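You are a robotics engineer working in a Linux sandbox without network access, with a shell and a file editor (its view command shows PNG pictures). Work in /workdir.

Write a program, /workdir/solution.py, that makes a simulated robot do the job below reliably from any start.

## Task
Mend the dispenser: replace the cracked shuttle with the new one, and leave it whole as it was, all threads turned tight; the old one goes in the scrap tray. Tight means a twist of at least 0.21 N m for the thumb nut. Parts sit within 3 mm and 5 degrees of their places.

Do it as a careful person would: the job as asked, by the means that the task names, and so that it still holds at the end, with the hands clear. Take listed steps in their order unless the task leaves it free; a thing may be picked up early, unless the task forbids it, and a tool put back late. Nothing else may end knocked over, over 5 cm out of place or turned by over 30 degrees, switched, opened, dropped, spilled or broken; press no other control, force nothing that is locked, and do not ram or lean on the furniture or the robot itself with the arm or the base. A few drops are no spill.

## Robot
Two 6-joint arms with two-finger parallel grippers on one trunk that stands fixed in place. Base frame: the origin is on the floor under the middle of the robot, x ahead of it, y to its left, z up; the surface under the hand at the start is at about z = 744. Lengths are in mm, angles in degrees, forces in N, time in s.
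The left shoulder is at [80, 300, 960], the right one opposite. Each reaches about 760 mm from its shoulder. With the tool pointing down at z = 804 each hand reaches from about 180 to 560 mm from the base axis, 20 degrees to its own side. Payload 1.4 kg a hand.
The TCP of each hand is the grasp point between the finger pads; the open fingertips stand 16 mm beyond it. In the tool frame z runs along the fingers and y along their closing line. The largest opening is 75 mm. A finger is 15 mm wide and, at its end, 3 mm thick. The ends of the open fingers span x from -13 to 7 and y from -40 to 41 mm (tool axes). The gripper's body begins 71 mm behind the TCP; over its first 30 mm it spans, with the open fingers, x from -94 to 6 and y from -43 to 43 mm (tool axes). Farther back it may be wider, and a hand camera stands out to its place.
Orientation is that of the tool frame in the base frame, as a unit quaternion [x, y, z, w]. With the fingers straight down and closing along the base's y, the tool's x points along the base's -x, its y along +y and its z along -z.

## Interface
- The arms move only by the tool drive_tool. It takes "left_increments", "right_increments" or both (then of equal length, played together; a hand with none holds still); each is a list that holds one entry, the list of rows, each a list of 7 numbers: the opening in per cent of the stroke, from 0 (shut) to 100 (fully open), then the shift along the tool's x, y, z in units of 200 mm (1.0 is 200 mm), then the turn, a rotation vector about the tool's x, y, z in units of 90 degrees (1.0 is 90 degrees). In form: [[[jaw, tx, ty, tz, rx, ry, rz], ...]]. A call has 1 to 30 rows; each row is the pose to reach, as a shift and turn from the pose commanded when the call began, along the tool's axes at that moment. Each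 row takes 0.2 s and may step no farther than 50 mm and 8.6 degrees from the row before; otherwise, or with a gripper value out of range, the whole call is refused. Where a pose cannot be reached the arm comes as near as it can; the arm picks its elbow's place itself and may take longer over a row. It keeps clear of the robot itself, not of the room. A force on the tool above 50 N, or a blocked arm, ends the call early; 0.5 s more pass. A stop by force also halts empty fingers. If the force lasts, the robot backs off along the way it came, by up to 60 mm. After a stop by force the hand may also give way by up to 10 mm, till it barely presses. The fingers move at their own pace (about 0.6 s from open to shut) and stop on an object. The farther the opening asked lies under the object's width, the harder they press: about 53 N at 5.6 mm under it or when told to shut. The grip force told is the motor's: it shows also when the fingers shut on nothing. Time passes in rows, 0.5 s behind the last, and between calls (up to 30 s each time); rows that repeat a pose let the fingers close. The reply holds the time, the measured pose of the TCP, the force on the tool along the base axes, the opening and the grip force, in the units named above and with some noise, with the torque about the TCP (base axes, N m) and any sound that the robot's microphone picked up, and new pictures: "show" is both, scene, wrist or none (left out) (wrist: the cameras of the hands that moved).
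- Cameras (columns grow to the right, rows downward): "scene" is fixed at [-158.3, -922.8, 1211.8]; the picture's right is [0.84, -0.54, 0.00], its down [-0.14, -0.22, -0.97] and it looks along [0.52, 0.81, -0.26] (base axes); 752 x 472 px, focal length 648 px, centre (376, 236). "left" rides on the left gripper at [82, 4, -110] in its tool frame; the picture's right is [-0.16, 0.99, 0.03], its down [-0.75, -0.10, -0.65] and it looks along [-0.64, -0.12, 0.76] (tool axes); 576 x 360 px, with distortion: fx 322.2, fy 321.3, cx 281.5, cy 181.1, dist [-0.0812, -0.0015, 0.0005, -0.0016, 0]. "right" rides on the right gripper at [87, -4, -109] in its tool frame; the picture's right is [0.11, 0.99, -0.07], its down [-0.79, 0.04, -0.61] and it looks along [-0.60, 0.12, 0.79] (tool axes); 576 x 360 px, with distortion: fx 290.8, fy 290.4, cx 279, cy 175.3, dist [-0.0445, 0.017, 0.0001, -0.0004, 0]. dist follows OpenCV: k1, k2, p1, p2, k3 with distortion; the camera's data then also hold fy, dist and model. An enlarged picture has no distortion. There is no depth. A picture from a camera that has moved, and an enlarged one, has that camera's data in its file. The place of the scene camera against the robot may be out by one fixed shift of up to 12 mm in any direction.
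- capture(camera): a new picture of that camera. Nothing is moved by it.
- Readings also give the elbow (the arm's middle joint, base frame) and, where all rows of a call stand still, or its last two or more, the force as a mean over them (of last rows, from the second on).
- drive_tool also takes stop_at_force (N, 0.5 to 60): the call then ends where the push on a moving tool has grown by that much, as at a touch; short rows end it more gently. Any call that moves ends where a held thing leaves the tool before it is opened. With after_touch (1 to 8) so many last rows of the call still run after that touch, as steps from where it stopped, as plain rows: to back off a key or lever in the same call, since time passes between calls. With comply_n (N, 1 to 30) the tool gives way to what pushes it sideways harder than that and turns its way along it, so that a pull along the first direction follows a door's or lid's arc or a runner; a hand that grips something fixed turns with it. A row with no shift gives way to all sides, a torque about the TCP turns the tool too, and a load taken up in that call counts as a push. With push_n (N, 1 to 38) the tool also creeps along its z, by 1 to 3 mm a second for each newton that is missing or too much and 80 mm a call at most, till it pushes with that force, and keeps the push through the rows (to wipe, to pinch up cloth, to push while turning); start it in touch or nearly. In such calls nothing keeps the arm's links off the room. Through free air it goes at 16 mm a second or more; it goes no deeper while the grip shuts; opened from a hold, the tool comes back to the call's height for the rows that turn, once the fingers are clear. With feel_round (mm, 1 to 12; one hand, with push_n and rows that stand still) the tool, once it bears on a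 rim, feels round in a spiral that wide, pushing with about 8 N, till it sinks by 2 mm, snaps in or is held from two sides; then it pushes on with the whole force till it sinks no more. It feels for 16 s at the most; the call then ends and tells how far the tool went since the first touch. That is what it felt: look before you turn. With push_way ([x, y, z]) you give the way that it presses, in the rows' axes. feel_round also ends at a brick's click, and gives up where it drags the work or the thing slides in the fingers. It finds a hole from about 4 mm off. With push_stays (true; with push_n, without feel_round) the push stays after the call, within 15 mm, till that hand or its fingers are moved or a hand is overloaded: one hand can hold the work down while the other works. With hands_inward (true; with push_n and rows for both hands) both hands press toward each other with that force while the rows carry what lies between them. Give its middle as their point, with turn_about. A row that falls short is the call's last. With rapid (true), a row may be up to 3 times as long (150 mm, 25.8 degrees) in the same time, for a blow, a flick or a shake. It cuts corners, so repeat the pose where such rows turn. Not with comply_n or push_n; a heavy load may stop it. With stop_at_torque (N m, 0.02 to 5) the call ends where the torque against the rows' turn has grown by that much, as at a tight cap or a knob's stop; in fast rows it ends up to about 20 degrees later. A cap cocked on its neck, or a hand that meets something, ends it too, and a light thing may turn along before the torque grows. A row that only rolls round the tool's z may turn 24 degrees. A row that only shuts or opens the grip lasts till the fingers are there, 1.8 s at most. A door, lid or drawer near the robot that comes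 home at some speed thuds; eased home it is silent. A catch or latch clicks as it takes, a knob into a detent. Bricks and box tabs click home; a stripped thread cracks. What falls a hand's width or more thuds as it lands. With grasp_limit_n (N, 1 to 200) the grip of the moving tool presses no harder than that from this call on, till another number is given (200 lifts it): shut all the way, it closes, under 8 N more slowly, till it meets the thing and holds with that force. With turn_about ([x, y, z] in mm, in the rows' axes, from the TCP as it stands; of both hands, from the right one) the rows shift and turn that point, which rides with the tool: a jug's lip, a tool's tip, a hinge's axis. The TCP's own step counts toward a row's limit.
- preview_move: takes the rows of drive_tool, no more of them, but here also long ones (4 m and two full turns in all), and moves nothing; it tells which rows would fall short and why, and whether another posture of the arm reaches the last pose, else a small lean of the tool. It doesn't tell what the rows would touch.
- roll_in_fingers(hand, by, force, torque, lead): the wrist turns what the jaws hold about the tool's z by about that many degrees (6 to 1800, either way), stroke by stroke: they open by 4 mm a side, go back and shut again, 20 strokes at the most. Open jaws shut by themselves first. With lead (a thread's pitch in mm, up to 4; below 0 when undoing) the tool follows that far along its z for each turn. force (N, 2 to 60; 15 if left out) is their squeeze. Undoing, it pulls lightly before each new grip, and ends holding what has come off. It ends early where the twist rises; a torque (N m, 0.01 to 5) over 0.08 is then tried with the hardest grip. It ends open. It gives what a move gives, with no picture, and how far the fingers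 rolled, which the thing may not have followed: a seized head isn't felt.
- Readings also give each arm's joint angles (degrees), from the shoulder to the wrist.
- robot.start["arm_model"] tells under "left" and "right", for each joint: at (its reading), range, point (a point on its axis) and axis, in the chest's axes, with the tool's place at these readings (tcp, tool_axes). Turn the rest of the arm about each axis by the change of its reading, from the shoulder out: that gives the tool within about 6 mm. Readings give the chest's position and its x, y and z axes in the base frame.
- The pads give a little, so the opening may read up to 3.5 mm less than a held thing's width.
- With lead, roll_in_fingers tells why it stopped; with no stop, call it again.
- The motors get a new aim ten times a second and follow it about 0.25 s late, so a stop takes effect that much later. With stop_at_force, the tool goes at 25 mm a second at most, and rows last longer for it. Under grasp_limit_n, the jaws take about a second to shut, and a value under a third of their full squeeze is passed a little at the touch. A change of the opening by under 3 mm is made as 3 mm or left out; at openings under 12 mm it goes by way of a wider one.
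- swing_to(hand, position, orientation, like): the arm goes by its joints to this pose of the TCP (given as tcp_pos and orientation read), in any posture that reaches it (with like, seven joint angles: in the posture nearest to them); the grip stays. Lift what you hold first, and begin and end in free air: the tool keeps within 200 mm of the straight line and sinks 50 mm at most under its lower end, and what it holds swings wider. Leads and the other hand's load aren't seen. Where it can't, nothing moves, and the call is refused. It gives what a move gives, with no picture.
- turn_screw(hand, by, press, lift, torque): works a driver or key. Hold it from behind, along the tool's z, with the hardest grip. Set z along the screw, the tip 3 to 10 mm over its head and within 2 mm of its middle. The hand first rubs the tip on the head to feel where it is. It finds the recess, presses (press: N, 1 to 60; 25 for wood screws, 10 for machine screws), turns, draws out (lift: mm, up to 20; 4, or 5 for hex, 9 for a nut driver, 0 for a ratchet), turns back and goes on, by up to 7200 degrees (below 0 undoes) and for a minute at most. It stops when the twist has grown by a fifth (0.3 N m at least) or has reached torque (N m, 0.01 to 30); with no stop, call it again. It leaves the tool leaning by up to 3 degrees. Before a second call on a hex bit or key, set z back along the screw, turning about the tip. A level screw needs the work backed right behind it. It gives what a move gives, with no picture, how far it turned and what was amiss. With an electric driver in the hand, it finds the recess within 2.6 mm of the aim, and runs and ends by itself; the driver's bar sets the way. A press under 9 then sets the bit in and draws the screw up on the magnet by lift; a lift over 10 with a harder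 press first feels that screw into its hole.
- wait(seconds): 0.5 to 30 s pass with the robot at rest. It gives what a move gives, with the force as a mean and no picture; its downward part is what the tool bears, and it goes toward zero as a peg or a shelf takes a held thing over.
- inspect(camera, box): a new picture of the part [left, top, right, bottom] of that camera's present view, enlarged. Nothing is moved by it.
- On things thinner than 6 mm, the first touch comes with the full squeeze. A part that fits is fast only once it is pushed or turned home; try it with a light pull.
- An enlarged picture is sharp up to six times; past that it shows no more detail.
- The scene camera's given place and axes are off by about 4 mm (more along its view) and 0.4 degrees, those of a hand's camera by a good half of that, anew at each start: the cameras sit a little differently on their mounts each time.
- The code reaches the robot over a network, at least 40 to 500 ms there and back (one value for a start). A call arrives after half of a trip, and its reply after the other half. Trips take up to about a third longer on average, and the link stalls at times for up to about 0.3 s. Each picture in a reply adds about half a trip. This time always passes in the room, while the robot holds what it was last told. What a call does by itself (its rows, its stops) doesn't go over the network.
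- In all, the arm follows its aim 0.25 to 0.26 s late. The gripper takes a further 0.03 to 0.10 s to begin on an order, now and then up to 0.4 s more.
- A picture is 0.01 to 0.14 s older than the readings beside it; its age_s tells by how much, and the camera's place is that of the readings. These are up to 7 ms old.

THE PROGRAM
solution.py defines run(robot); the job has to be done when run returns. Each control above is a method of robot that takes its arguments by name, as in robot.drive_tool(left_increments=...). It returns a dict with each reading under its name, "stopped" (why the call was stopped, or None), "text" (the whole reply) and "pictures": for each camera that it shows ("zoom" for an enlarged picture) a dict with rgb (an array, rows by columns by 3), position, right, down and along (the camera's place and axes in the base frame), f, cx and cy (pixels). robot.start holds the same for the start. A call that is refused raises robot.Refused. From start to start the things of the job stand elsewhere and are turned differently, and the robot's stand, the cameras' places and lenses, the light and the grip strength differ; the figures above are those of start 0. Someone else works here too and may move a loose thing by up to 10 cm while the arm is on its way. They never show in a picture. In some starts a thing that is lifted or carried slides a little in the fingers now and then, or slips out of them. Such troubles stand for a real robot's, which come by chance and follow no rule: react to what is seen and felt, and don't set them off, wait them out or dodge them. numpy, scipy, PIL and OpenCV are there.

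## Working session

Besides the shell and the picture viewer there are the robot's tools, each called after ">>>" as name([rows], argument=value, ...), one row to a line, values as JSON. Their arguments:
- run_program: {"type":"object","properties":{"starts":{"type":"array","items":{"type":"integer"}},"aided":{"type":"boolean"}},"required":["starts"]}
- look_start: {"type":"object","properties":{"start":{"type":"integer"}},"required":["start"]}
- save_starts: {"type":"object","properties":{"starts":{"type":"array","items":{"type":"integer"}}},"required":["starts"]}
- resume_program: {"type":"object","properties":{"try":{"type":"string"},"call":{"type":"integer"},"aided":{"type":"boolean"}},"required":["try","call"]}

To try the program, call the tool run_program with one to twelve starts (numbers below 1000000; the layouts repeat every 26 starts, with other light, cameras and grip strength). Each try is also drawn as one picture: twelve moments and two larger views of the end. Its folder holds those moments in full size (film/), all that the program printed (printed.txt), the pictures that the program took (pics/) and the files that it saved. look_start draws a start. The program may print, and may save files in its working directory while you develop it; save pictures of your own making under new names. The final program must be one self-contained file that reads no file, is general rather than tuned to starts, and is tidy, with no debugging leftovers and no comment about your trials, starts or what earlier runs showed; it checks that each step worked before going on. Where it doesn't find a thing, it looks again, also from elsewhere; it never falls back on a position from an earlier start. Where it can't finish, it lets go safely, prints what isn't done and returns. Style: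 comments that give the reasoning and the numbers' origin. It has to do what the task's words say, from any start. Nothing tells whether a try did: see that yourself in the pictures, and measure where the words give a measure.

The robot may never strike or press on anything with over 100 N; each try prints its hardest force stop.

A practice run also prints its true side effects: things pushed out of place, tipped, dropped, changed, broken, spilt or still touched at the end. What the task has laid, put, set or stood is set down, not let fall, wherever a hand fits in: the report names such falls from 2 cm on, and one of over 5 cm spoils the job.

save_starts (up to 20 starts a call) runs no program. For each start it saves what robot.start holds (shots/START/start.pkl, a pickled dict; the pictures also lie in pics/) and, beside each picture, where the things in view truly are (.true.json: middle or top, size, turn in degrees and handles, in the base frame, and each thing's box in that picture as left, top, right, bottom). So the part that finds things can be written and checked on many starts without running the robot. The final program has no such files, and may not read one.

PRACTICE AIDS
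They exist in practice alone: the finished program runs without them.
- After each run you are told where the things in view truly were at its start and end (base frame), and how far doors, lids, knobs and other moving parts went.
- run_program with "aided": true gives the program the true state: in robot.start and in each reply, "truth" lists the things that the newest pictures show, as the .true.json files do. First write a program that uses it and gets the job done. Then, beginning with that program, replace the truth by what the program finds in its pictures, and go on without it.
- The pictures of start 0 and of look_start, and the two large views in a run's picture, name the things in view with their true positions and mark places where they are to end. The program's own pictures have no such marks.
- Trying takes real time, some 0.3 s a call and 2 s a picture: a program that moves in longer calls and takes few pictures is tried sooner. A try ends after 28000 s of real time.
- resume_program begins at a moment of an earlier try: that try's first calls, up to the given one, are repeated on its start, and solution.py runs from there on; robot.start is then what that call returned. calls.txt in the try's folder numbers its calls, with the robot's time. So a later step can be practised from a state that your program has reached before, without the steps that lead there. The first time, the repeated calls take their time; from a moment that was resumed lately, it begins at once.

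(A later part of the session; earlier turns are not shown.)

```bash
cd /workdir && cat lib/h_handling.py lib/i_nuts.py
```

```text
# ---------------------------------------------------------------------------
# Taking things, and setting them down
# ---------------------------------------------------------------------------

# Things travel this far over the table: clear of the tray's rim, and not far to fall if they slip.
HOVER = 44 * UP
# The doubt in the pose of a shuttle that can only have slid along its channel.
IN_CHANNEL = (0.5, 4, 0.3, 0.3, 0.01, 0.3)


def nut_grasp(heading, tilt):
    """The pads' middle on the nut's axis, their tips 3 mm over what it sits on."""
    return hand_at(about(2, heading) @ [-3.5, 0, 3], heading, tilt)


def bar_grasps():
    """Ways to hold a shuttle by its sides, each with its merit: the nearer its middle, the better."""
    return [(1.5 - abs(y) / 50, hand_at((0, y - 5 * way, 5), 90 * way, tilt))
            for y, tilt, way in itertools.product((0, -25, 25), (12, 26, 37, 47), (1, -1))]


def cross_grasps(size):
    """Ways to hold a shuttle by the two faces of its knob, for when it lies across the arm."""
    return [(0.6, hand_at((-5 * way, KNOB * size, 18 * size), 90 - 90 * way, tilt))
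            for tilt, way in itertools.product((12, 26, 42, 52), (1, -1))]


def from_the_front(grasp):
    """Whether the hand comes at the knob from in front, as it does at the dispenser. The knob then hides the rest."""
    return bool(grasp[1, 2] > 0.5 and grasp[1, 3] < -40)


def closing_axis(grasp):
    """Along which of a thing's axes the fingers close."""
    return np.argmax(np.abs(grasp[:3, 1]))


class Handling(Scene):
    def see(self, arm, thing):
        """Look at a thing that lies under the open hand, and bring its place up to date."""
        if thing is self.hopper:
            self.look(arm)
            return
        if thing.carrier is None:
            views = [self.picture(arm)]
            doubt = (8, 8, 4, 1, 1, 0.01 if thing in self.nuts else 6)
        else:
            views = self.look(arm)
            doubt = (5, 5, 0.2, 0.5, 0.5, 0.01) if thing in self.nuts else IN_CHANNEL
        # From the hover a loose thing is sought afresh, as someone may have moved it.
        near = thing.carrier is not None or arm.way_out is not None
        if not (near and self.refine(views, thing, doubt) or self.note(thing, views)
                or self.refine(views, thing, doubt, least=MATCH + 0.18)):
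            thing.lose()
            raise Trouble(f"the {thing.name} isn't where it was")

    def take(self, arm, thing, grasp, spare, way_out=HOVER):
        """Grip a thing. grasp is the tool's pose in its frame; the fingers open by `spare` more than its width."""
        planned = thing.where()
        if thing in (self.old, self.new):
            thing.width = self.size * (SHUTTLE_WIDTH, KNOB_WIDTH, BAR_HEIGHT)[closing_axis(grasp)]

        def goal():
            self.see(arm, thing)
            T = thing.where()
            T = pose(planned[:3, :3], T[:3, 3]) if thing in self.nuts else T
            if (np.linalg.norm(offset(planned, T).reshape(2, 3), axis=1) > [18, 12]).any():
                if thing.carrier is None:
                    thing.lose()
                raise Trouble(f"the {thing.name} lies otherwise than it seemed")
            return T @ grasp

        self.go(arm, shift(*way_out) @ planned @ grasp, min(thing.width + spare, STROKE))
        aim = goal()
        arm.move(shift(*0.8 * way_out) @ aim)
        arm.way_out = way_out
        arm.settle(shift(z=3) @ aim, 2.5)
        aim = goal()
        arm.glide(aim, tremor=0.7)
        miss = inv(aim) @ arm.where()
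        arm.grip(0)
        if not arm.holds(thing.width):
            raise Trouble(f"the fingers shut to {arm.width():.0f} mm, which isn't the {thing.name}")
        # The pads centre what they hold and square it up.
        thing.carrier, thing.local = arm, inv(grasp @ pose(about(1, rotvec(miss)[1]), miss[:3, 3] * [1, 0, 1]))

    def feel_load(self, thing):
        if not thing.carrier.holds(thing.width):
            raise Trouble(f"the {thing.name} has slipped out of the fingers")

    def see_load(self, views, thing):
        """Find how a thing lies in the fingers. Between flat pads it can only slide and pitch."""
        self.feel_load(thing)
        doubts = ((1, 3, 3, 6, 0.7, 0.01 if thing in self.nuts else 0.7), (3, 1, 3, 3, 6, 0.7), (3, 3, 1, 0.7, 0.7, 6))
        pads = apply(thing.carrier.where(), PADS)
        return self.refine(views, thing, doubts[closing_axis(inv(thing.local))], pads)

    def set_down(self, thing, spot, spare, way_out=HOVER, early=10.):
        """Lower a held thing from over a spot until it rests, and let go. It may come to rest so many mm early."""
        arm = thing.carrier
        goal = spot @ inv(thing.local)
        self.feel_load(thing)
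        if thing not in self.nuts:
            arm.settle(shift(*0.8 * way_out) @ goal, 2.5)
        arm.way_out = way_out
        # In short stages, since a hand that is held up creeps forward and drags along what it rests on.
        for height in np.arange(-4, (arm.where() - goal)[2, 3] - 5, 10)[::-1]:
            if arm.glide(shift(z=height) @ goal, 5, tremor=0.6)[2] < -5:
                break
        self.feel_load(thing)
        log('RESTS', (arm.where() - goal)[2, 3])  #DBG
        if (arm.where() - goal)[2, 3] > early:
            raise Trouble(f"the {thing.name} meets something on its way down")
        T = thing.where()
        arm.release(thing.width + spare)
        thing.put(upright((*T[:2, 3], apply(spot, thing.body.starts)[:, 2].min()), bearing(T[:3, 0])))
        arm.leave()

    def ease(self, room, T):
        """The merit of coming down round a shuttle; less if the hand gets near what stands at the back."""
        opening = SHUTTLE_WIDTH * self.size + 26
        merit = room.merit([T, shift(*HOVER) @ T], opening)
        if merit > 0.3:
            points, radii = room.arm.balls(room.arm.angles_for(T), opening)
            merit = min(merit, max(0.3, (on_map(self.back_room, points) - radii).min() / 30))
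        return merit

    def free_spots(self, thing):
        """Poses in which a thing could lie on bare table, each with its merit."""
        room, dice = self.room(self.arms[0], thing), np.random.default_rng(0)
        for cell in dice.permutation(MAP[(self.table_room > 40) & (MAP[..., 0] < 650) & (abs(MAP[..., 1]) < 400)]):
            spot = upright((*cell, self.table), dice.uniform(0, 360))
            dots = apply(spot, thing.body.dots)
            merit = min(on_map(self.table_room, dots).min() / 35, room.gaps(dots).min() / 30)
            if merit > 0.6:
                yield merit, spot

    def lay_aside(self, thing, tip=0.):
        """Lay a held thing on the table, tipped toward upright if asked. How it then lies has to be seen afresh."""
        arm, grasp, roll = thing.carrier, inv(thing.local), roll_of(thing.where())
        self.stand_by(self.other(arm))
        room, lie = self.room(arm, thing), lying(thing.body, roll - math.copysign(tip, roll))
        options = [(min(merit, self.ease(room, spot @ lie @ grasp), 1) - norm((spot - thing.where())[:3, 3]) / 1000, spot)
                   for merit, spot in itertools.islice(self.free_spots(thing), 1000)]
        merit, spot = max(options, key=lambda option: option[0], default=(0, None))
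        if merit <= 0:
            raise Trouble(f"there is no place to lay the {thing.name}")
        goal = spot @ lie @ grasp
        self.go(arm, shift(*HOVER) @ goal)
        spare, way_out = (12, -goal[:3, :3] @ HOVER) if tip else (26, HOVER)
        self.set_down(thing, spot @ lie, spare, way_out, math.inf)
        thing.lose()

    def plan(self, thing, holds, use):
        """The best hold to begin with, and where to lay the thing for another hold (None if that one will do).

        Holds are (merit, arm, grasp); use(arm, grasp) is their merit for what comes next. Merits are
        multiplied like chances, and each laying down costs a fifth.
        """
        def chances(merits):
            return np.sqrt(np.clip(merits, 0, 1.2) / 1.2)

        rooms = {arm: self.room(arm, thing, alone=True) for arm in self.arms}
        if thing.carrier in self.arms:
            first, holds = np.r_[1, np.zeros(len(holds))], [(1.5, thing.carrier, inv(thing.local))] + holds
        else:
            first = chances([min(merit, self.ease(rooms[arm], thing.where() @ grasp)) for merit, arm, grasp in holds])
        worth, spots = chances([use(arm, grasp) for _, arm, grasp in holds]), [None] * len(holds)
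        if (first * worth).max() <= 0.7 * worth.max():
            free = list(itertools.islice(self.free_spots(thing), 300))
            table = chances([[min(free_merit, merit, self.ease(rooms[arm], spot @ grasp)) for merit, arm, grasp in holds]
                             for free_merit, spot in free]).reshape(-1, len(holds))
            for _, (row, (_, spot)) in itertools.product(range(3), zip(table, free)):
                through = row * (row * worth).max() * (0.8 - norm((spot - thing.where())[:3, 3]) / 4000)
                for better in np.flatnonzero(through > worth):
                    worth[better], spots[better] = through[better], spot
        best = np.argmax(first * worth)
        if first[best] * worth[best] < 0.1:
            raise Trouble(f"no arm can take the {thing.name} as it is needed")
        log('PLAN', (first * worth).max(), holds[best][1].side, 'tilt', 180 - lean(holds[best][2]), holds[best][2][:3, 3], None if spots[best] is None else (spots[best][:3, 3], bearing(spots[best][:3, 0])))  #DBG
        return *holds[best][1:], spots[best]

    def bring(self, shuttle, use, more_grasps=()):
        """Get a shuttle into a hand so that it can be used, and return that arm."""
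        for _ in range(8):
            if not shuttle.known():
                self.seek(shuttle)
            roll = roll_of(shuttle.where())
            grasps = bar_grasps() if roll else [*more_grasps, *bar_grasps(), *cross_grasps(self.size)]
            holds = [(merit, arm, spun(shuttle.body, -roll) @ grasp) for arm in self.arms for merit, grasp in grasps]
            arm, grasp, spot = self.plan(shuttle, holds, (lambda *_: 1.5) if roll else use)
            self.stand_by(self.other(arm))
            if shuttle.carrier is not arm:
                self.take(arm, shuttle, grasp, 26)
                arm.leave()
                if not from_the_front(grasp):
                    self.see_load([self.picture(arm)], shuttle)
            if roll:
                self.lay_aside(shuttle, 52)  # it topples onto its next face from 40 degrees on
            elif spot is None:
                return arm
            else:
                self.go(arm, shift(*HOVER) @ spot @ inv(shuttle.local))
                self.set_down(shuttle, spot, 26, HOVER, math.inf)
        raise Trouble(f"the {shuttle.name} doesn't come to lie as it is needed")
# ---------------------------------------------------------------------------
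# The thumb nuts
# ---------------------------------------------------------------------------

PITCH = 1.  # of a 6 mm thread
# Twists (N m) for stops, which go by what lies beyond the joints' friction. A free nut stays under SNUG.
# TIGHT is half as much again as the task asks, and about what the pads can hold on the nut's rim.
SNUG, ASKED, TIGHT = 0.1, 0.21, 0.33
# A single reading of the twist includes the joints' friction, up to 0.2 N m on a free nut.
STIFF = 0.35
# A nut that is off waits on the top plate, midway between its rod and the knob: this part of the way to the rod.
BERTH = 0.56


class NutHand:
    """A hand at a nut on its rod. It is tilted, since the arm can't point straight down this far out and
    this high, and so it turns the nut by swinging round it, stroke by stroke."""

    def __init__(self, scene, nut, rod):
        self.scene, self.nut, self.rod = scene, nut, rod
        seat, options = scene.at(rod, 0, NUT_SEAT)[:3, 3], []
        for arm, tilt in itertools.product(scene.arms, (25, 33, 41)):
            room = scene.room(arm, *scene.things, alone=True)
            headings = bearing(seat - arm.linkage.root) + np.arange(-80, 81, 5)
            free = [room.merit([shift(*seat + z * UP) @ nut_grasp(h, tilt) for z in (0, 20)], 42) > 0.5 for h in headings]
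            for good, run in itertools.groupby(zip(free, headings), key=lambda entry: entry[0]):
                run = [heading for _, heading in run]
                options.append((good * (run[-1] - run[0]) - 1.5 * tilt, arm, tilt, run[0], run[-1]))
        _, self.arm, self.tilt, self.low, self.high = max(options, key=lambda option: option[0])
        if max(option[0] for option in options) < -20:
            raise Trouble("neither arm can turn the nut where it is")
        self.middle, self.opening = (self.low + self.high) / 2, nut.width + 17
        self.press = 4.
        log('NUTHAND', self.arm.side, self.tilt, self.low, self.high)  #DBG
        if nut.carrier is not scene.other(self.arm):
            scene.stand_by(scene.other(self.arm))

    @property
    def rise(self):
        """How far the nut stands over its seat."""
        return self.nut.local[2, 3] - NUT_SEAT * self.scene.size

    @rise.setter
    def rise(self, height):
        self.nut.put(self.scene.at(self.rod, 0, NUT_SEAT) @ shift(z=height), self.scene.base)

    def heading(self):
        return self.middle + wrap(bearing(self.arm.where()[:3, 1]) - 90 - self.middle)

    def at(self, heading, higher=0.):
        return shift(*self.nut.where()[:3, 3] + higher * UP) @ nut_grasp(heading, self.tilt)

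    def arc(self, start, end, pace, press=0.):
        count = max(1, math.ceil(abs(end - start) / pace))
        return [self.arm.pressing(self.at(h), -press * UP) for h in np.linspace(start, end, count + 1)[1:]]

    def measure(self, closely=False):
        """See where the hand is, and how high the nut stands."""
        views = self.scene.look(self.arm, *[apply(self.nut.where(), 5 * UP), 70] * closely)
        if not self.scene.refine(views, self.nut, (0.2, 0.2, 3, 0.5, 0.5, 0.01)):
            raise Trouble("the thumb nut isn't seen on its rod")
        self.rise = self.rise
        log('RISE', self.rise)  #DBG

    def approach(self, heading):
        self.scene.go(self.arm, self.at(heading, 30), self.opening)
        self.measure()
        self.arm.move(self.at(heading, 24))
        self.arm.way_out = 30 * UP
        self.arm.settle(self.at(heading, 1), 2.5)

    def stroke(self, start, end, press=0., pace=20.):
        """Open, swing to the start, shut and turn the nut to the end."""
        now = self.heading()
        back, turn = self.arc(now, start, 20), self.arc(start, end, pace, press)
        loosen = self.arc(now, now, 1) * 2 if self.arm.opening == 0 else []
        openings = [0, self.opening][:len(loosen)] + [self.opening] * (len(back) + 1) + [0] * (len(turn) + 1)
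        self.arm.play(loosen + back + back[-1:] * 2 + turn, openings)
        if not self.arm.holds(self.nut.width):
            raise Trouble("the fingers have missed the thumb nut")
        self.rise += PITCH * (end - start) / 360
        log('  twist', self.twist())  #DBG

    def twist(self):
        return self.arm.twist(self.nut.where()[:3, 3])

    def let_go(self):
        self.arm.release(self.opening)
        self.arm.leave()

    def stood_firm(self, before):
        """Whether the dispenser has kept its pose. It stands free, so if not, it is pressed down harder from now on."""
        self.measure()
        turned = abs(offset(before, self.scene.base.where())[5]) > 3
        self.press += 8 * turned
        if self.press > 20:
            raise Trouble("the dispenser turns along with the thumb nut")
        return not turned

    def break_loose(self):
        """The first turn is short, in case the dispenser turns along."""
        while True:
            before = self.scene.base.where()
            self.stroke(self.middle - 8, self.middle, self.press, 2)
            self.arm.play(self.arc(self.heading(), self.heading(), 1))
            if self.stood_firm(before):
                return

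    def unscrew(self):
        """Ends with the nut in the hand, over its rod."""
        self.approach(self.middle - 8)
        self.break_loose()
        aside = self.handy(self.scene.at(BERTH * self.rod, 0, NUT_SEAT)[:3, 3])
        turned = measured = 0.
        while turned < 12 * 360:
            self.stroke(self.low, self.high)
            turned += self.high - self.low
            if turned - measured > 600:
                self.measure()
                measured = turned
            # Five to seven turns of thread hold it.
            if (self.rise > 4.4 or turned > 6 * 360) and self.lift_off(aside, turned > 7.5 * 360):
                return
        raise Trouble("the thumb nut doesn't come off")

    def lift_off(self, heading, surely):
        """Try the nut with a light pull: on its thread it gives under 2 mm. A harder one would walk the dispenser."""
        def pull(higher, force):
            self.arm.play([self.arm.pressing(self.at(heading, higher), force * UP)] * 2)
            log('PULL', self.rise, self.arm.where()[2, 3] - height)  #DBG
            return self.arm.where()[2, 3] - height

        self.stroke(heading, heading)
        grasp, height = inv(self.arm.where()) @ self.nut.where(), self.arm.where()[2, 3]
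        if (pull(4, 3) < 2.8 and not surely) or pull(14, 0.5) < 6:
            return False
        self.nut.put(upright((self.arm.where() @ grasp)[:3, 3], self.heading() - 90), self.arm)
        return True

    def handy(self, point):
        """The heading from which the fingers have most room around a nut at this point."""
        room, headings = self.scene.room(self.arm, self.nut), np.arange(self.low + 5, self.high - 4, 5)
        merits = [room.merit([shift(*point + z * UP) @ nut_grasp(h, self.tilt) for z in (8, 30)], self.nut.width + 12)
                  - abs(h - self.middle) / 500 for h in headings]
        return headings[np.argmax(merits)]

    def carry(self, x):
        """Bring the held nut over a place on the top plate. It passes close over the rod, so a slip is no great fall.

        Returns the hand's heading.
        """
        scene, arm = self.scene, self.arm
        heading = np.clip(self.heading(), self.low + 5, self.high - 5)
        here, there = self.nut.where()[:3, 3], scene.at(x, 0, ROD_TOP)[:3, 3] + 4 * UP
        goal = self.upright_at(there, heading) @ inv(self.nut.local)
        if norm(there - here) > 60:
            scene.go(arm, shift(z=15) @ goal)
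        elif here[2] < there[2] - 1:
            arm.settle(shift(*(here - there)[:2]) @ goal, 2)
        arm.way_out = 20 * UP
        arm.settle(goal, 2)
        return heading

    def park(self):
        scene = self.scene
        scene.see_load(scene.look(self.arm), self.nut)
        heading = self.carry(BERTH * self.rod)
        scene.set_down(self.nut, self.upright_at(scene.at(BERTH * self.rod, 0, NUT_SEAT)[:3, 3], heading), 11, 28 * UP)
        self.nut.put(self.nut.where(), scene.top)
        scene.see(self.arm, self.nut)

    def upright_at(self, point, heading):
        """The held nut's pose when it stands at a point, with the hand at a heading."""
        return upright(point, heading + math.copysign(90, self.nut.local[1, 0]))

    def fetch(self):
        scene, nut = self.scene, self.nut
        if not nut.known():
            scene.seek(nut)
            scene.stand_by(scene.other(self.arm))
        room, point = scene.room(self.arm, nut), nut.where()[:3, 3]
        if point[2] > scene.at(z=NUT_SEAT - 10)[2, 3]:
            grasp = nut_grasp(self.handy(point), self.tilt)
        else:
            grasp = max((nut_grasp(heading, tilt) for tilt in (25, 12, 37, 47) for heading in range(0, 360, 10)),
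                        key=lambda g: room.merit([shift(*point + z * UP) @ g for z in (4, 30)], nut.width + 13))
        nut.put(upright(point, bearing(grasp[:3, 1])), nut.carrier)  # it is round, so it counts as held along its x
        scene.take(self.arm, nut, inv(nut.where()) @ shift(*point) @ grasp, 13, 28 * UP)

    def set_on_rod(self):
        """The nut drops 6 mm onto the rod if it comes down within a millimetre of it; else it stays on top."""
        scene, arm = self.scene, self.arm
        heading = self.carry(self.rod)

        def over(height, aside=0 * UP):
            top = scene.at(self.rod, 0, ROD_TOP)[:3, 3]
            return self.upright_at(top + aside + height * UP, heading) @ inv(self.nut.local)

        for attempt in range(12):
            # The first tries go to the place seen, the later ones round it in a widening spiral.
            aside = 0.6 * math.sqrt(max(attempt - 1, 0)) * about(2, 137 * attempt)[:, 0]
            if attempt % 3 == 0:
                if not scene.see_load(scene.look(arm, scene.at(self.rod, 0, ROD_TOP + 3)[:3, 3], 65), self.nut):
                    raise Trouble("the thumb nut lies askew in the fingers")
            arm.settle(over(3, aside), 1.)
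            miss = arm.glide(over(-4, aside), 2.5, -UP, tremor=0.6)
            scene.feel_load(self.nut)
            log('PECK', attempt, miss)  #DBG
            if miss[2] > -1.5:
                self.rise = (ROD_TOP - NUT_SEAT) * scene.size - 6
                arm.way_out = 30 * UP
                return
            arm.move(over(6))
        raise Trouble("the thumb nut doesn't go onto its rod")

    def screw(self, way):
        """Screw the nut down by so many mm. Returns whether it ran freely."""
        angle = 360 * way / PITCH
        count = math.ceil(angle / (self.high - self.low))
        for _ in range(count):
            self.stroke(self.middle + angle / count / 2, self.middle - angle / count / 2, 1.5)
            if self.twist() > STIFF:
                return False
        return True

    def run_down(self):
        """Screw the nut down to just over the plate. Alone it can't be tightened: it would only tip the plate.

        Its height is seen to 0.7 mm, so it is left that far up.
        """
        for _ in range(6):
            if self.rise < 2.6:
                self.screw(self.rise - 0.7)
                return
            if not self.screw(min(self.rise - 1.6, 2)):
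                self.stroke(self.low, self.high)  # it has begun crooked
            self.measure(bool(self.rise < 2.6))
        raise Trouble(f"the thumb nut stays {self.rise:.1f} mm over the plate")

    def wring(self, twist, angle, pace):
        """Turn the nut on until the twist is reached. Returns how far it went; infinity if the angle wasn't enough."""
        start = min(self.high, self.middle + angle / 2)
        self.approach(start)
        before = self.scene.base.where()
        self.stroke(start, start, self.press)
        turn, start = self.arc(start, 2 * self.middle - start, pace, self.press), self.heading()
        stopped = self.arm.play(turn, stop_at_torque=twist)
        turned = start - self.heading() if stopped else math.inf
        log('WRING', stopped, start - self.heading(), twist)  #DBG
        self.let_go()
        if not stopped and twist > SNUG:
            self.stood_firm(before)
        return turned

    def slacken(self, angle):
        self.approach(self.middle - angle / 2)
        self.stroke(self.middle - angle / 2, self.middle + angle / 2, self.press, 3)
        log('WRING', True, -angle, 0.1)  #DBG
        self.let_go()
```

```bash
cd /workdir && cat lib/j_job.py src/dev.py lib/debug.py; cat /tmp/cfg.py /tmp/cfg2.py
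```

```text
# ---------------------------------------------------------------------------
# The shuttles
# ---------------------------------------------------------------------------

# A shuttle's depth is how far its nose is inside the channel. Its stop is behind the guide plate from 60 on.
HOME, PAST, OUT = NOSE - MOUTH, 69., -14.
# The stop needs the plate 11 mm up; at 19 the top plate would come off the rods.
STOP, LIFT = 11., 15.7
OFF_KNOB = np.array([0., -12., 32.])  # the way by which the fingers leave the knob


class Exchange:
    """Two hands at the dispenser: the holder raises the hopper by an end of its guide plate, along the rods,
    while the puller slides a shuttle through under it by the knob."""

    def __init__(self, scene, shuttle):
        self.scene, self.shuttle, self.weight, self.sag, options = scene, shuttle, 1.5, 0., []
        for shove in self.shoves():
            for self.holder, self.end, self.tilt in itertools.product(scene.arms, (-1, 1), (66, 61, 56)):
                for grasp in self.knob_grasps():
                    merit = self.at_home(grasp)
                    with scene.base.supposed(scene.base.where() @ shift(y=shove)):
                        merit = min(merit + 0.3, self.course(grasp)[0])
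                    options.append((merit, self.holder, self.end, self.tilt, grasp, shove))
            merit, self.holder, self.end, self.tilt, self.grasp, self.shove = max(options, key=lambda option: option[0])
            if merit > 0.5:
                break
        log('EXCHANGE', merit, self.holder.side, self.end, self.tilt, self.shove)  #DBG
        if merit < 0.1:
            raise Trouble("the two hands can't both get at the dispenser as it stands")

    def shoves(self):
        """How far the dispenser may be pushed back by its shuttle: over free table, and not 4 cm out of its place."""
        scene = self.scene
        room = scene.room(scene.arms[0], scene.base, *[t for t in scene.things if t.carrier], alone=True)
        yield 0
        for shove in (12, 24, 36) * (scene.old.carrier is scene.base):
            T = scene.base.where() @ shift(y=shove)
            dots = apply(T, scene.base.body.dots)
            if norm((T - scene.place)[:3, 3]) > 40 or np.minimum(room.gaps(dots), on_map(scene.back_room, dots)).min() < 8:
                return
            yield shove

    @property
    def puller(self):
        return self.scene.other(self.holder)

    def knob_grasps(self):
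        """Any steeper, and the fingers' heels meet the top plate; any flatter, and the camera meets the table."""
        return [hand_at((0, -52 * self.scene.size, 8), 90, tilt) for tilt in (42, 45, 48)]

    def plate_grasp(self):
        """As near the hopper's middle as the palm can get before it meets the top plate."""
        size = self.scene.size
        return hand_at(((74 - 0.7 * self.tilt) * size * self.end, 0, GUIDE_SEAT * size + 1), 90 + 90 * self.end, self.tilt)

    def station(self, depth, pitch, height=0., aside=0., yaw=0.):
        """A shuttle's pose on its way. With its knob raised (pitch), the hand clears the robot's stand.

        The deeper it is, the less it may slant, or its back would stand higher under the plate than its stop.
        """
        scene, pitch = self.scene, min(pitch, np.interp(depth, (12, 50, PAST), (20, 11, 0)))
        nose = scene.at(0, MOUTH + depth - NOSE_HEIGHT * math.sin(math.radians(pitch)), CHANNEL_FLOOR)
        return nose @ upright((aside, 0, height), yaw) @ pose(about(0, -pitch)) @ shift(y=-NOSE * scene.size)

    def depth(self):
        nose = apply(inv(self.scene.base.where()) @ self.shuttle.where(), self.scene.size * np.array([0, NOSE, NOSE_HEIGHT]))
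        return nose[1] / self.scene.size - MOUTH

    def at_home(self, grasp):
        """The merit of the puller's coming to the knob of a shuttle that is home."""
        scene, T = self.scene, self.station(HOME, 0) @ grasp
        with scene.hopper.supposed(scene.at(z=0)):
            room = scene.room(self.puller, scene.old, scene.new, alone=True)
        return room.merit([T, shift(*scene.base.where()[:3, :3] @ OFF_KNOB) @ T], SHUTTLE_WIDTH * scene.size)

    def course(self, grasp):
        """The merit of the puller's whole way with this grasp, and the pitch to do it with."""
        scene = self.scene
        holding = scene.room(self.holder, scene.base, self.shuttle, *[t for t in scene.things if t.carrier], alone=True)
        grips = [scene.at(x * self.end, 0, z) @ self.plate_grasp() for x, z in ((0, LIFT), (0, 0), (45, 20))]
        hold = holding.merit(grips, scene.hopper.width + 14)
        if hold <= 0:
            return hold, 0
        with scene.hopper.supposed(scene.at(z=LIFT)):
            room = scene.room(self.puller, scene.old, scene.new, alone=True)
        room.other = self.holder.balls(self.holder.angles_for(grips[0]), scene.hopper.width)

        def merit(pitch):
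            poses = [self.station(depth, pitch) @ grasp for depth in (OUT, 12, 30, 50, 60, PAST)]
            return min(room.merit(poses, SHUTTLE_WIDTH * scene.size), 1) - pitch / 100

        way, best = max((merit(pitch), pitch) for pitch in range(0, 21, 4))
        return min(hold, self.at_home(grasp), way), best

    def merit(self, arm, grasp):
        return self.course(grasp)[0] if arm is self.puller and from_the_front(grasp) else 0.

    def hold_up(self):
        """Raise the hopper by finding its weight. Pulled up by position alone it would stick, then jump."""
        scene, arm = self.scene, self.holder
        raised = scene.at(z=LIFT + self.sag)
        goal, point = raised @ inv(scene.hopper.local), apply(raised, GUIDE_SEAT * scene.size * UP)
        softness = np.radians(SOFTNESS) @ arm.levers(goal, point)[:, 2] ** 2
        for _ in range(10):
            arm.glide(goal, 5, self.weight * UP, point, 0.8)
            scene.feel_load(scene.hopper)
            miss = raised[2, 3] - scene.hopper.where()[2, 3]
            log('LIFT', self.weight, miss, softness)  #DBG
            if abs(miss) < 0.7:
                return
            self.weight = min(self.weight + 0.75 * miss / softness, 9)
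        if abs(miss) > 2:
            raise Trouble("the hopper doesn't rise as it should")

    def lift(self):
        scene = self.scene
        way_out, rest = scene.base.where()[:3, :3] @ [45 * self.end, 0, 20], scene.hopper.local
        scene.take(self.holder, scene.hopper, self.plate_grasp(), 14, way_out)
        # The rods keep the plate in place, so here it is the hand that the grip has squared up.
        scene.look(self.holder)
        scene.hopper.put(scene.base.where() @ rest, self.holder)
        self.hold_up()
        scene.look(self.holder)  # under load the hand lies lower than it is read
        self.hold_up()

    def check_gap(self, views):
        """The puller's camera looks straight into the gap. If the plate has sagged in the holder's fingers,
        which the rods allow by some 6 degrees, it is held that much higher."""
        scene, level = self.scene, self.scene.hopper.where()
        scene.feel_load(scene.hopper)
        with scene.hopper.supposed(level):
            pads = apply(self.holder.where(), PADS)
            seen = scene.refine(views, scene.hopper, (0.3, 0.05, 1.2, 0.05, 4, 0.05), pads, MATCH + 0.08)
            sag = np.clip(apply(level - scene.hopper.where(), GUIDE_SEAT * scene.size * UP)[2], -2, 6)
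        log('GAP', seen, sag)  #DBG
        if seen and abs(sag - self.sag) > 1:
            self.sag = sag
            self.hold_up()

    def take_knob(self):
        scene, shuttle = self.scene, self.shuttle
        scene.stand_by(self.holder)
        scene.take(self.puller, shuttle, self.grasp, 18, scene.base.where()[:3, :3] @ OFF_KNOB)
        # The channel keeps the shuttle level and square, so here it is the hand that the grip has moved.
        place = self.station(self.depth(), 0)
        scene.look(self.puller)
        shuttle.put(place, self.puller)

    def make_room(self):
        """Push the dispenser back by the held knob, so that the puller won't meet the robot's stand."""
        scene, arm = self.scene, self.puller
        start, way, force, gone = arm.where(), scene.base.where()[:3, 1], 3., 0.
        while gone < self.shove - 3 and force < 12:
            force += arm.glide(shift(*(gone + 5) * way) @ start, 5, force * way - 2 * UP, tremor=0.5) @ way > 3
            gone = (arm.where() - start)[:3, 3] @ way
            log('SHOVE', force, gone)  #DBG
        arm.play(arm.line(arm.angles(), 10))
        scene.base.put(shift(*gone * way) @ scene.base.where())
        scene.look(arm)
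        scene.old.put(self.station(HOME, 0), arm)

    def slide(self, goal, height):
        """Slide the held shuttle to a depth in stages, each too short to drag the dispenser if it is blocked."""
        shuttle = self.shuttle
        pitch, start = self.course(inv(shuttle.local))[1], self.depth()
        for depth in np.linspace(start, goal, math.ceil(abs(goal - start) / 21) + 1)[1:]:
            way = self.scene.base.where()[:3, 1] * np.sign(depth - self.depth())
            for push in (0, 1.2, 2.5):
                lag = self.puller.glide(self.station(depth, pitch, height) @ inv(shuttle.local), 6, push * way, tremor=0.7) @ way
                self.scene.feel_load(shuttle)
                log('SLIDE', depth, push, lag)  #DBG
                if lag < 5:
                    break
            else:
                raise Trouble(f"the {shuttle.name} sticks {HOME - self.depth():.0f} mm from home")

    @contextlib.contextmanager
    def raised(self, retreat):
        """Keep the hopper up for the shuttle. After trouble that goes back, lest the plate come down on its stop."""
        self.lift()
        try:
            yield
        except Trouble:
            if self.puller.holds(self.shuttle.width):
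                self.slide(retreat, 1)
            raise
        self.scene.lower_hopper()

    def draw_out(self):
        scene, old = self.scene, self.scene.old
        self.take_knob()
        if self.shove:
            self.make_room()
        if self.depth() > PAST:
            self.slide(PAST, 0.5)
        with self.raised(PAST):
            self.check_gap(scene.look(self.puller))
            self.slide(OUT, 1)
            scene.see_load(scene.look(self.holder), old)
            if self.depth() > -2:
                self.slide(OUT, 1)
        self.puller.way_out = 5 * UP

    def from_the_side(self):
        """The puller's camera sees little but the knob. The holder's shows how the new shuttle lies in the fingers.

        Sideways the pads hold it true to 1.5 mm at the nose, which is better than this view could tell.
        """
        scene, new, view = self.scene, self.scene.new, self.scene.look(self.holder)[0]
        scene.feel_load(new)
        T, share = fit_in_patch(view, view.teal(), new.body, new.where(), (0.05, 3, 3, 6, 0.05, 0.05),
                                [scene.base.placed(), scene.hopper.placed()], apply(self.puller.where(), PADS))
        log('SIDE', share, offset(np.eye(4), inv(new.where()) @ T)); overlay('side', view, [(new.body, T)], scene.placed(new))  #DBG
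        if share < 0.4:
            raise Trouble("the new shuttle isn't seen in the fingers")
        new.put(T, self.puller)

    def enter(self):
        """Bring the new shuttle's nose into the channel, which is only 2 mm wider.

        So it comes aslant: one corner goes in with room to spare, then sideways to its wall, which guides the rest.
        """
        scene, arm, new = self.scene, self.puller, self.scene.new
        self.from_the_side()
        room, (merit, pitch) = scene.room(arm, new), self.course(inv(new.local))
        if merit <= 0:
            raise Trouble("the new shuttle has slid too far in the fingers")

        def at(depth, height, aside, yaw):
            return self.station(depth, pitch, height, aside, yaw) @ inv(new.local)

        yaw = max((10, -10, 6, -6, 2, -2), key=lambda angle: abs(angle) / 40 + np.tanh(
            2 * room.merit([at(depth, 2, 0, angle) for depth in (-10, 5)], new.width)))
        side = np.sign(yaw)
        # The stop has under 5 mm of headroom, so several heights are tried.
        for height in (1.8, 0.6, 3., 1.8, -0.6, 4.2):
            arm.settle(at(-11, height, -6 * side, yaw))
            self.check_gap(scene.look(arm, scene.at(0, MOUTH, GUIDE_SEAT + 6)[:3, 3], 100))
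            self.from_the_side()
            arm.settle(at(-7, height, -6 * side, yaw), 1.2)
            log('NOSE', yaw, (inv(self.station(0, pitch)) @ new.where() @ [0, NOSE * scene.size, 0, 1])[:3] - [0, NOSE * scene.size, 0])  #DBG
            for depth, aside, slant in ((2, -6, 1), (5, 7, 1), (12, 3, 0.3), (20, 0, 0)):
                arm.glide(at(depth, height, aside * side, slant * yaw), 4, tremor=0.8)
                scene.feel_load(new)
                log('ENTER', height, depth, (inv(self.station(0, pitch)) @ new.where() @ [0, NOSE * scene.size, 0, 1])[:3] - [0, NOSE * scene.size, 0])  #DBG
                if self.depth() < depth - 6:
                    break
            else:
                return
        raise Trouble("the new shuttle doesn't go into the channel")

    def slide_in(self):
        scene, arm, new = self.scene, self.puller, self.scene.new
        if new.carrier is scene.base:
            self.take_knob()
        else:
            scene.bring(new, self.merit, [(1.5, grasp) for grasp in self.knob_grasps()])
            scene.go(arm, self.station(OUT - 12, self.course(inv(new.local))[1], 6) @ inv(new.local))
            scene.look(arm)
            arm.way_out = 5 * UP
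        if self.depth() < PAST - 5:
            with self.raised(OUT):
                if self.depth() < 5:
                    self.enter()
                self.slide(PAST, 1.5)
                scene.refine(scene.look(self.holder) + scene.look(arm), new, IN_CHANNEL)
                if self.depth() < PAST - 4:
                    self.slide(PAST + 2, 1)
        # The channel's end wall is the shuttle's place.
        self.slide(HOME - 4, 0.5)
        arm.glide(self.station(HOME, 0) @ inv(new.local), 4, 2 * scene.base.where()[:3, 1], tremor=0.6)
        scene.leave_in_channel(new)
        scene.see(arm, new)
        log('HOME', self.depth() - HOME)  #DBG
        if new.carrier is not scene.base or self.depth() < HOME - 2:
            raise Trouble("the new shuttle isn't home")


# ---------------------------------------------------------------------------
# The job
# ---------------------------------------------------------------------------

class Job(Handling):
    """Each step goes on from wherever the things are, so it can be tried again after trouble."""

    def lower_hopper(self):
        arm, propped = self.hopper.carrier, False
        with contextlib.suppress(Trouble):
            self.feel_load(self.hopper)
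            # It comes to rest on the stop if a shuttle has slipped from the fingers half way.
            propped = arm.glide(self.base.where() @ inv(self.hopper.local), 6, 0.5 * UP, tremor=0.7)[2] < -STOP / 2
        self.hopper.put(self.at(z=STOP * propped), self.base)
        arm.release(self.hopper.width + 14)
        self.stand_by(arm)

    def leave_in_channel(self, shuttle):
        arm, depth = shuttle.carrier, (inv(self.base.where()) @ shuttle.where())[1, 3]
        shuttle.put(self.at(z=CHANNEL_FLOOR) @ shift(y=min(depth, 0)), self.base)
        arm.release(shuttle.width + 18)
        arm.way_out = self.base.where()[:3, :3] @ OFF_KNOB
        arm.leave()

    def in_channel(self, shuttle):
        x, y, z = apply(inv(self.at(0, MOUTH, CHANNEL_FLOOR)) @ shuttle.where(), [0, NOSE * self.size, 0])
        return abs(x) < 8 and abs(z) < 10 and 10 < y < 110

    def take_off(self, nut, rod):
        hand = NutHand(self, nut, rod)
        if nut.carrier is self.base:
            hand.unscrew()
        elif nut.carrier is None:
            hand.fetch()
        if nut.carrier is not self.top:
            hand.park()

    def tray_spot(self, arm, grasp):
        """The best place in the tray for the cracked shuttle in this grasp, with its merit."""
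        room, best = self.room(arm, self.old, alone=True), (0., None)
        # Held by the knob, it is let down nose first, so that the slanting fingers stay clear of the rim.
        lie = shift(y=NOSE * self.size) @ pose(about(0, -6 * from_the_front(grasp))) @ shift(y=-(NOSE + 3) * self.size)
        for end, turn, x, y in itertools.product((0, 180), (0, -12, 12, -24, 24), (0, -12, 12), (0, -6, 6)):
            spot = self.tray.where() @ upright((x, y, TRAY_FLOOR), end + turn) @ lie
            at_rim = apply(spot, self.old.body.dots) * [1, 1, 0] + (self.tray.where()[2, 3] + TRAY_RIM - 2) * UP
            merit = min((room.gaps(at_rim).min() - 4) / 12, 1.5)
            if merit > best[0]:
                best = max(best, (min(merit, room.merit([spot @ grasp, shift(*HOVER) @ spot @ grasp], self.old.width + 12)), spot),
                           key=lambda option: option[0])
        return best[0] - 0.15, best[1]

    def scrap(self):
        old = self.old
        if old.carrier is self.base:
            Exchange(self, old).draw_out()
        for thing in (old, self.tray):
            if not thing.known():
                self.seek(thing)
        if not self.in_tray():
            arm = self.bring(old, lambda a, grasp: self.tray_spot(a, grasp)[0])
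            self.stand_by(self.other(arm))
            self.go(arm, shift(*HOVER) @ self.tray_spot(arm, inv(old.local))[1] @ inv(old.local))
            views = [self.picture(arm)]
            blind = from_the_front(inv(old.local))
            if not blind:
                self.see_load(views, old)
            if not self.refine(views, self.tray, (6, 6, 3, 0.7, 0.7, 2)):
                self.tray.lose()
                raise Trouble("the scrap tray isn't where it was")
            spot = self.tray_spot(arm, inv(old.local))[1]
            if spot is None:
                raise Trouble("the hand can't get into the scrap tray")
            try:
                self.set_down(old, spot, 12, HOVER, 20 if blind else 10)  # unseen, its nose may have drooped
            except Trouble:
                self.tray.lose()
                raise
            self.face(arm, self.tray.where()[:3, 3], 0, 0, 300)
            views = [self.picture(arm)]
            self.refine(views, self.tray, (6, 6, 3, 0.7, 0.7, 2))
            if not self.refine(views, old, (8, 8, 4, 6, 2, 5), old.where()[:3, 3]) and not self.note(old, views):
                old.lose()
            if not self.in_tray():
                raise Trouble("the cracked shuttle isn't seen lying flat in the scrap tray")

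    def in_tray(self):
        if not self.old.known() or self.old.carrier or lean(self.old.where()) > 9:  # on the rim it leans by 13
            return False
        corners = apply(inv(self.tray.where()) @ self.old.where(), self.old.body.starts)
        return (np.abs(corners[:, :2]) < self.tray.body.starts[:, :2].max(0) + 6).all()

    def put_on(self, nut, rod):
        hand = NutHand(self, nut, rod)
        if nut.carrier is self.base:
            hand.approach(hand.middle)
        else:
            if nut.carrier is hand.arm:
                hand.park()  # after trouble it is gripped anew
            hand.fetch()
            hand.set_on_rod()
        hand.run_down()
        hand.let_go()

    def level(self, hands):
        """Bring both nuts to bear with the top plate level.

        The plate is a seesaw on the hopper. Tipped, it loads the lower nut three times as much as the other, so
        that one stops at once while the other turns on and on. Level, it stops both after a short turn.
        """
        last = math.inf
        for hand in 12 * hands:
            turned = hand.wring(SNUG, 150, 5)
            if max(last, turned) < 25:
                return
            if turned < 4:
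                hand.slacken(30)
            last = turned
        raise Trouble("the thumb nuts don't come to bear")

    def tighten(self):
        """By turns. From snug to tight is about 25 degrees, and a stop comes late: hence short, slow strokes."""
        hands = [NutHand(self, nut, rod) for nut, rod in zip(self.nuts, (-ROD_X, ROD_X))][::-1]
        self.level(hands)
        # Poor pads slip before TIGHT is reached. The nuts must then at least withstand what is asked.
        for twist in [TIGHT] * 6 + [ASKED]:
            if max(hand.wring(twist, 27, 2) for hand in hands) < math.inf:
                break
        else:
            raise Trouble("the thumb nuts don't get tight")
        if max(hand.rise for hand in hands) > 3:
            raise Trouble("the thumb nuts are tight, but the top plate sits too high")

    def back_off(self):
        """After trouble: note what has been lost, let go of what is fast in the dispenser, and lay a shuttle aside."""
        if self.hopper.carrier in self.arms:
            self.lower_hopper()
        for arm in self.arms:
            load = next((t for t in self.things if t.carrier is arm), None)
            if load in (self.old, self.new) and self.in_channel(load):
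                self.leave_in_channel(load)
            elif load is None or not arm.holds(load.width):
                if load is not None:
                    load.lose()
                if arm.opening == 0:
                    arm.release(min(max(arm.width(), 25) + 15, STROKE))
                arm.leave()
        for shuttle in (self.old, self.new):
            if shuttle.carrier in self.arms:
                self.lay_aside(shuttle)

    def give_up(self):
        for thing in (*self.nuts, self.old, self.new):
            with contextlib.suppress(Trouble):
                if thing.carrier in self.arms:
                    self.lay_aside(thing)
        self.fold()

    def fold(self):
        for arm in self.arms:
            with contextlib.suppress(Trouble):
                self.stand_by(arm)

    def steps(self):
        rods = list(zip(("first", "second"), self.nuts, (-ROD_X, ROD_X)))
        return ([("finding the things", self.survey)]
                + [(f"taking off the {name} nut", functools.partial(self.take_off, *rod)) for name, *rod in rods]
                + [("scrapping the cracked shuttle", self.scrap),
                   ("fitting the new shuttle", lambda: Exchange(self, self.new).slide_in())]
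                + [(f"putting back the {name} nut", functools.partial(self.put_on, *rod)) for name, *rod in rods]
                + [("tightening the nuts", self.tighten)])

    def attempt(self, name, step):
        for _ in range(7):
            try:
                step()
                return True
            except Trouble as trouble:
                print(f"Trouble in {name}: {trouble}.")
                log('TROUBLE', name, trouble)  #DBG
            for _ in range(3):
                with contextlib.suppress(Trouble):
                    self.back_off()
                    break
        return False


def run(robot):
    job = Job(robot)
    steps = job.steps()
    while steps and job.attempt(*steps[0]):
        steps.pop(0)
    if steps:
        job.give_up()
        print("Not done: " + "; ".join(name for name, _ in steps) + ".")
    else:
        job.fold()
        print("Done: the new shuttle is in, both nuts are tight, and the cracked shuttle lies in the scrap tray.")
import os
CFG = dict(only=None, ck=None)
def run(robot):
    try:
        job = restore(robot, CFG['ck']) if CFG['ck'] else Job(robot)
        steps = list(enumerate(job.steps())); first = getattr(job, 'done', 0)
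        for i, (name, step) in steps[first:]:
            if CFG['only'] is not None and i not in CFG['only']: continue
            log('STEP', i, name)
            if not job.attempt(name, step):
                job.give_up(); print('Not done', name); return
            job.done = i + 1; checkpoint(job, str(i)); job.kept = None
        job.fold(); print('Done; size', round(job.size, 3), 'real', round(time.time() - _T0))
    except Exception:
        log(traceback.format_exc()); print('crash', traceback.format_exc()[-400:])
    finally: dump()
import pickle, time, io, traceback
np.set_printoptions(precision=2, suppress=True, linewidth=220)
_F = [None]; _N = [0]; _T0 = time.time()
def log(*a):
    if _F[0] is None: _F[0] = open('log.txt', 'w')
    print('   ', *[round(float(x), 2) if isinstance(x, (float, np.floating)) else x for x in a], file=_F[0]); _F[0].flush()
_REC = []
def record(control, arguments, reply):
    _N[0] += 1
    _REC.append((control, arguments, {k: v for k, v in reply.items() if k != 'pictures'}))
    if control in ('capture', 'inspect'):
        log(f"\b\b\b\b#{_N[0]} {control[:3]} {arguments['camera']}".replace('\b', '')); return
    side = 'right' if 'right_increments' in arguments or arguments.get('hand') == 'right' else 'left'
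    a = ' '.join(f"{k}={v}" if 'incr' not in k else f"{len(v[0])}r" for k, v in arguments.items() if k not in ('position', 'orientation', 'hand'))
    extra = ' | '.join(l for l in reply['text'].split('\n') if not l.startswith(('left_', 'right_', 'chest', 'head', 'time')) and 'joints allow' not in l)
    g = lambda k: str(reply.get(side + '_' + k, '')).replace(' ', '')
    log(f"#{_N[0]} {control[:5]} {side[0].upper()} {a} t{reply['time_s']} p{g('tcp_pos')} F{g('mean force') or g('ft_force')} M{g('ft_torque')} w{g('gripper_width')} g{g('grip_force')} {extra}")
_VIEWS = {}
import sys as _sys
def _packed(v): return v if isinstance(v, dict) else {a: (cv2.imencode('.png', b)[1] if a in ('rgb', 'clear') else b) for a, b in v.__dict__.items() if a not in ('tone', 'edges')}
def keep_view(view):
    for n in _VIEWS:
        if _sys.getrefcount(_VIEWS[n]) <= 2: _VIEWS[n] = _packed(_VIEWS[n])
    _VIEWS[_N[0]] = view
def dump():
    import resource; log('RSS', resource.getrusage(resource.RUSAGE_SELF).ru_maxrss // 1024, 'cpu', time.process_time())
    pickle.dump(_REC, open('rec.pkl', 'wb'))
    pickle.dump({n: _packed(v) for n, v in _VIEWS.items()}, open('views.pkl', 'wb'))
def overlay(name, view, bodies, others=(), zoom=2):
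    im = cv2.resize(view.rgb, None, fx=zoom, fy=zoom, interpolation=cv2.INTER_CUBIC)
    if bodies:
        for u, v in outline(view, bodies, others, 2.)[1]:
            x, y = int((u + .5) * zoom), int((v + .5) * zoom); im[y, x - 1:x + 1] = (0, 255, 0)
    cv2.imwrite(f'o{_N[0]:04d}_{name}.jpg', im[::-1, ::-1, ::-1], [cv2.IMWRITE_JPEG_QUALITY, 88])
def truth_pose(th):
    d = {t['name']: t for t in th if 'centre' in t}; b = d['dispenser base']
    k = (sum(b['size']) + d['top plate']['size'][0]) / (134 + 163 + 164 + 126)
    c = d['top plate']['centre']
    return upright([c[0], c[1], b['foot_top_z'][0]], b['yaw']), k
def truly(link, *names):
    if 'truth' in link.start:
        r = link.call('capture', camera='scene')
        log('TRUTH', [(t['name'], t['centre'], t['yaw'], t['tilt']) for t in r['truth'] if t['name'] in names and 'centre' in t])

def checkpoint(job, name):
    link = job.link; robot, start, state = link.robot, link.start, link.state
    link.robot = None; link.state = {k: v for k, v in state.items() if k != 'pictures'}
    class P(pickle.Pickler):
        def persistent_id(s, o): return o.__name__ if isinstance(o, type) and globals().get(o.__name__) is o and o.__module__ == Link.__module__ else None
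    with open(f'ck_{name}.pkl', 'wb') as f: P(f).dump((_N[0], job))
    link.robot, link.state = robot, state; log('CHECKPOINT', name, 'call', _N[0], 'real', time.time() - _T0)
def restore(robot, path):
    class U(pickle.Unpickler):
        def persistent_load(s, n): return globals()[n]
    _N[0], job = U(open(path, 'rb')).load(); job.link.robot = robot
    if 'left_tcp_pos' in robot.start: job.link.state = robot.start
    return job
CFG['only']=None
CFG['only']=[0,1,2,3,4]
CFG['drops']={'cracked shuttle':(80,600,1),'new shuttle':(40,550,2)}
```

```bash
cd /workdir && ls runs | tail -30 | tr '\n' ' '; echo; grep -n "TROUBLE\|STEP\|EXCHANGE\|PLAN\|note " runs/024_start139/log.txt | cut -c1-200 | head -60; cat tools/ck.py | head -40
```

```text
023_start120 023_start121 023_start122 023_start123 023_start125 023_start126 023_start127 023_start128 024_start129 024_start130 024_start131 024_start132 024_start133 024_start134 024_start135 024_start136 024_start137 024_start138 024_start139 024_start140 025_start137 026_start137 027_start137 028_start137 029_start137 030_start137 031_start108 031_start126 031_start131 031_start137 
1:    STEP 0 finding the things
81:    note new shuttle 1.0 (array([587.13,  87.37, 746.39]), -6.162534320318006)
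84:    note scrap tray 0.86 (array([431.4 ,  30.37, 746.95]), 76.98999663762876)
95:    note scrap tray 0.89 (array([430.93,  30.4 , 746.95]), 76.95390675707212)
97:    STEP 1 taking off the first nut
191:    STEP 2 taking off the second nut
291:    STEP 3 scrapping the cracked shuttle
292:    EXCHANGE 0.27 left -1 61 0
376:    PLAN 1.0 right tilt 47.71 [  1.13 -60.01  22.03] None
383:    TROUBLE scrapping the cracked shuttle test drop
396:    note cracked shuttle 0.98 (array([413.05,  50.49, 750.76]), -124.00383132513163)
399:    STEP 4 fitting the new shuttle
400:    EXCHANGE 0.27 left -1 61 0
401:    PLAN 0.24 right tilt 48.0 [ -0.   -58.41  22.83] None
407:    note new shuttle 0.89 (array([583.02,  91.03, 744.44]), -5.547299204348717)
459:    TROUBLE fitting the new shuttle the new shuttle has slid too far in the fingers
473:    EXCHANGE 0.06 left -1 66 0
474:    TROUBLE fitting the new shuttle the two hands can't both get at the dispenser as it stands
475:    EXCHANGE 0.06 left -1 66 0
476:    TROUBLE fitting the new shuttle the two hands can't both get at the dispenser as it stands
477:    EXCHANGE 0.06 left -1 66 0
478:    TROUBLE fitting the new shuttle the two hands can't both get at the dispenser as it stands
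479:    EXCHANGE 0.06 left -1 66 0
480:    TROUBLE fitting the new shuttle the two hands can't both get at the dispenser as it stands
481:    EXCHANGE 0.06 left -1 66 0
482:    TROUBLE fitting the new shuttle the two hands can't both get at the dispenser as it stands
483:    EXCHANGE 0.06 left -1 66 0
484:    TROUBLE fitting the new shuttle the two hands can't both get at the dispenser as it stands
import sys,pickle,glob; sys.path.insert(0,'/workdir/tools')
import sol
from sol import *
sol.log=lambda *a: print('   ', *[round(float(x), 2) if isinstance(x, (float, np.floating)) else x for x in a]) if VERB[0] else None
VERB=[True]
def load(run,i=0):
    path=glob.glob(f'/workdir/runs/{run}/ck_{i}.pkl')[0] if not run.endswith('.pkl') else run
    class U(pickle.Unpickler):
        def persistent_load(s,n): return getattr(sol,n)
    return U(open(path,'rb')).load()[1]
def tile(ims,cols,out,scale=1.):
    ims=[cv2.resize(i,None,fx=scale,fy=scale,interpolation=cv2.INTER_AREA) for i in ims]
    while len(ims)%cols: ims.append(0*ims[0])
    cv2.imwrite(out,np.vstack([np.hstack(ims[i:i+cols]) for i in range(0,len(ims),cols)])[...,::-1])
def drawn(view,bodies,others=(),zoom=1):
    im=cv2.resize(view.rgb,None,fx=zoom,fy=zoom,interpolation=cv2.INTER_CUBIC)
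    for u,v in outline(view,bodies,others,3.)[1]:
        x,y=int((u+.5)*zoom),int((v+.5)*zoom); im[y,x]=(0,255,0)
    return im[::-1,::-1].copy()

def views_of(run):
    out={}
    for n,d in pickle.load(open(glob.glob(f'/workdir/runs/{run}/views.pkl')[0] if not run.endswith('.pkl') else run,'rb')).items():
        v=View.__new__(View); v.__dict__.update(d); v.rgb=cv2.imdecode(d['rgb'],-1); v.clear=cv2.imdecode(d['clear'],-1)
        v.tone=16*np.sqrt(cv2.GaussianBlur(v.rgb.astype(np.float32),(0,0),0.6)+10); out[n]=v
    return out
```

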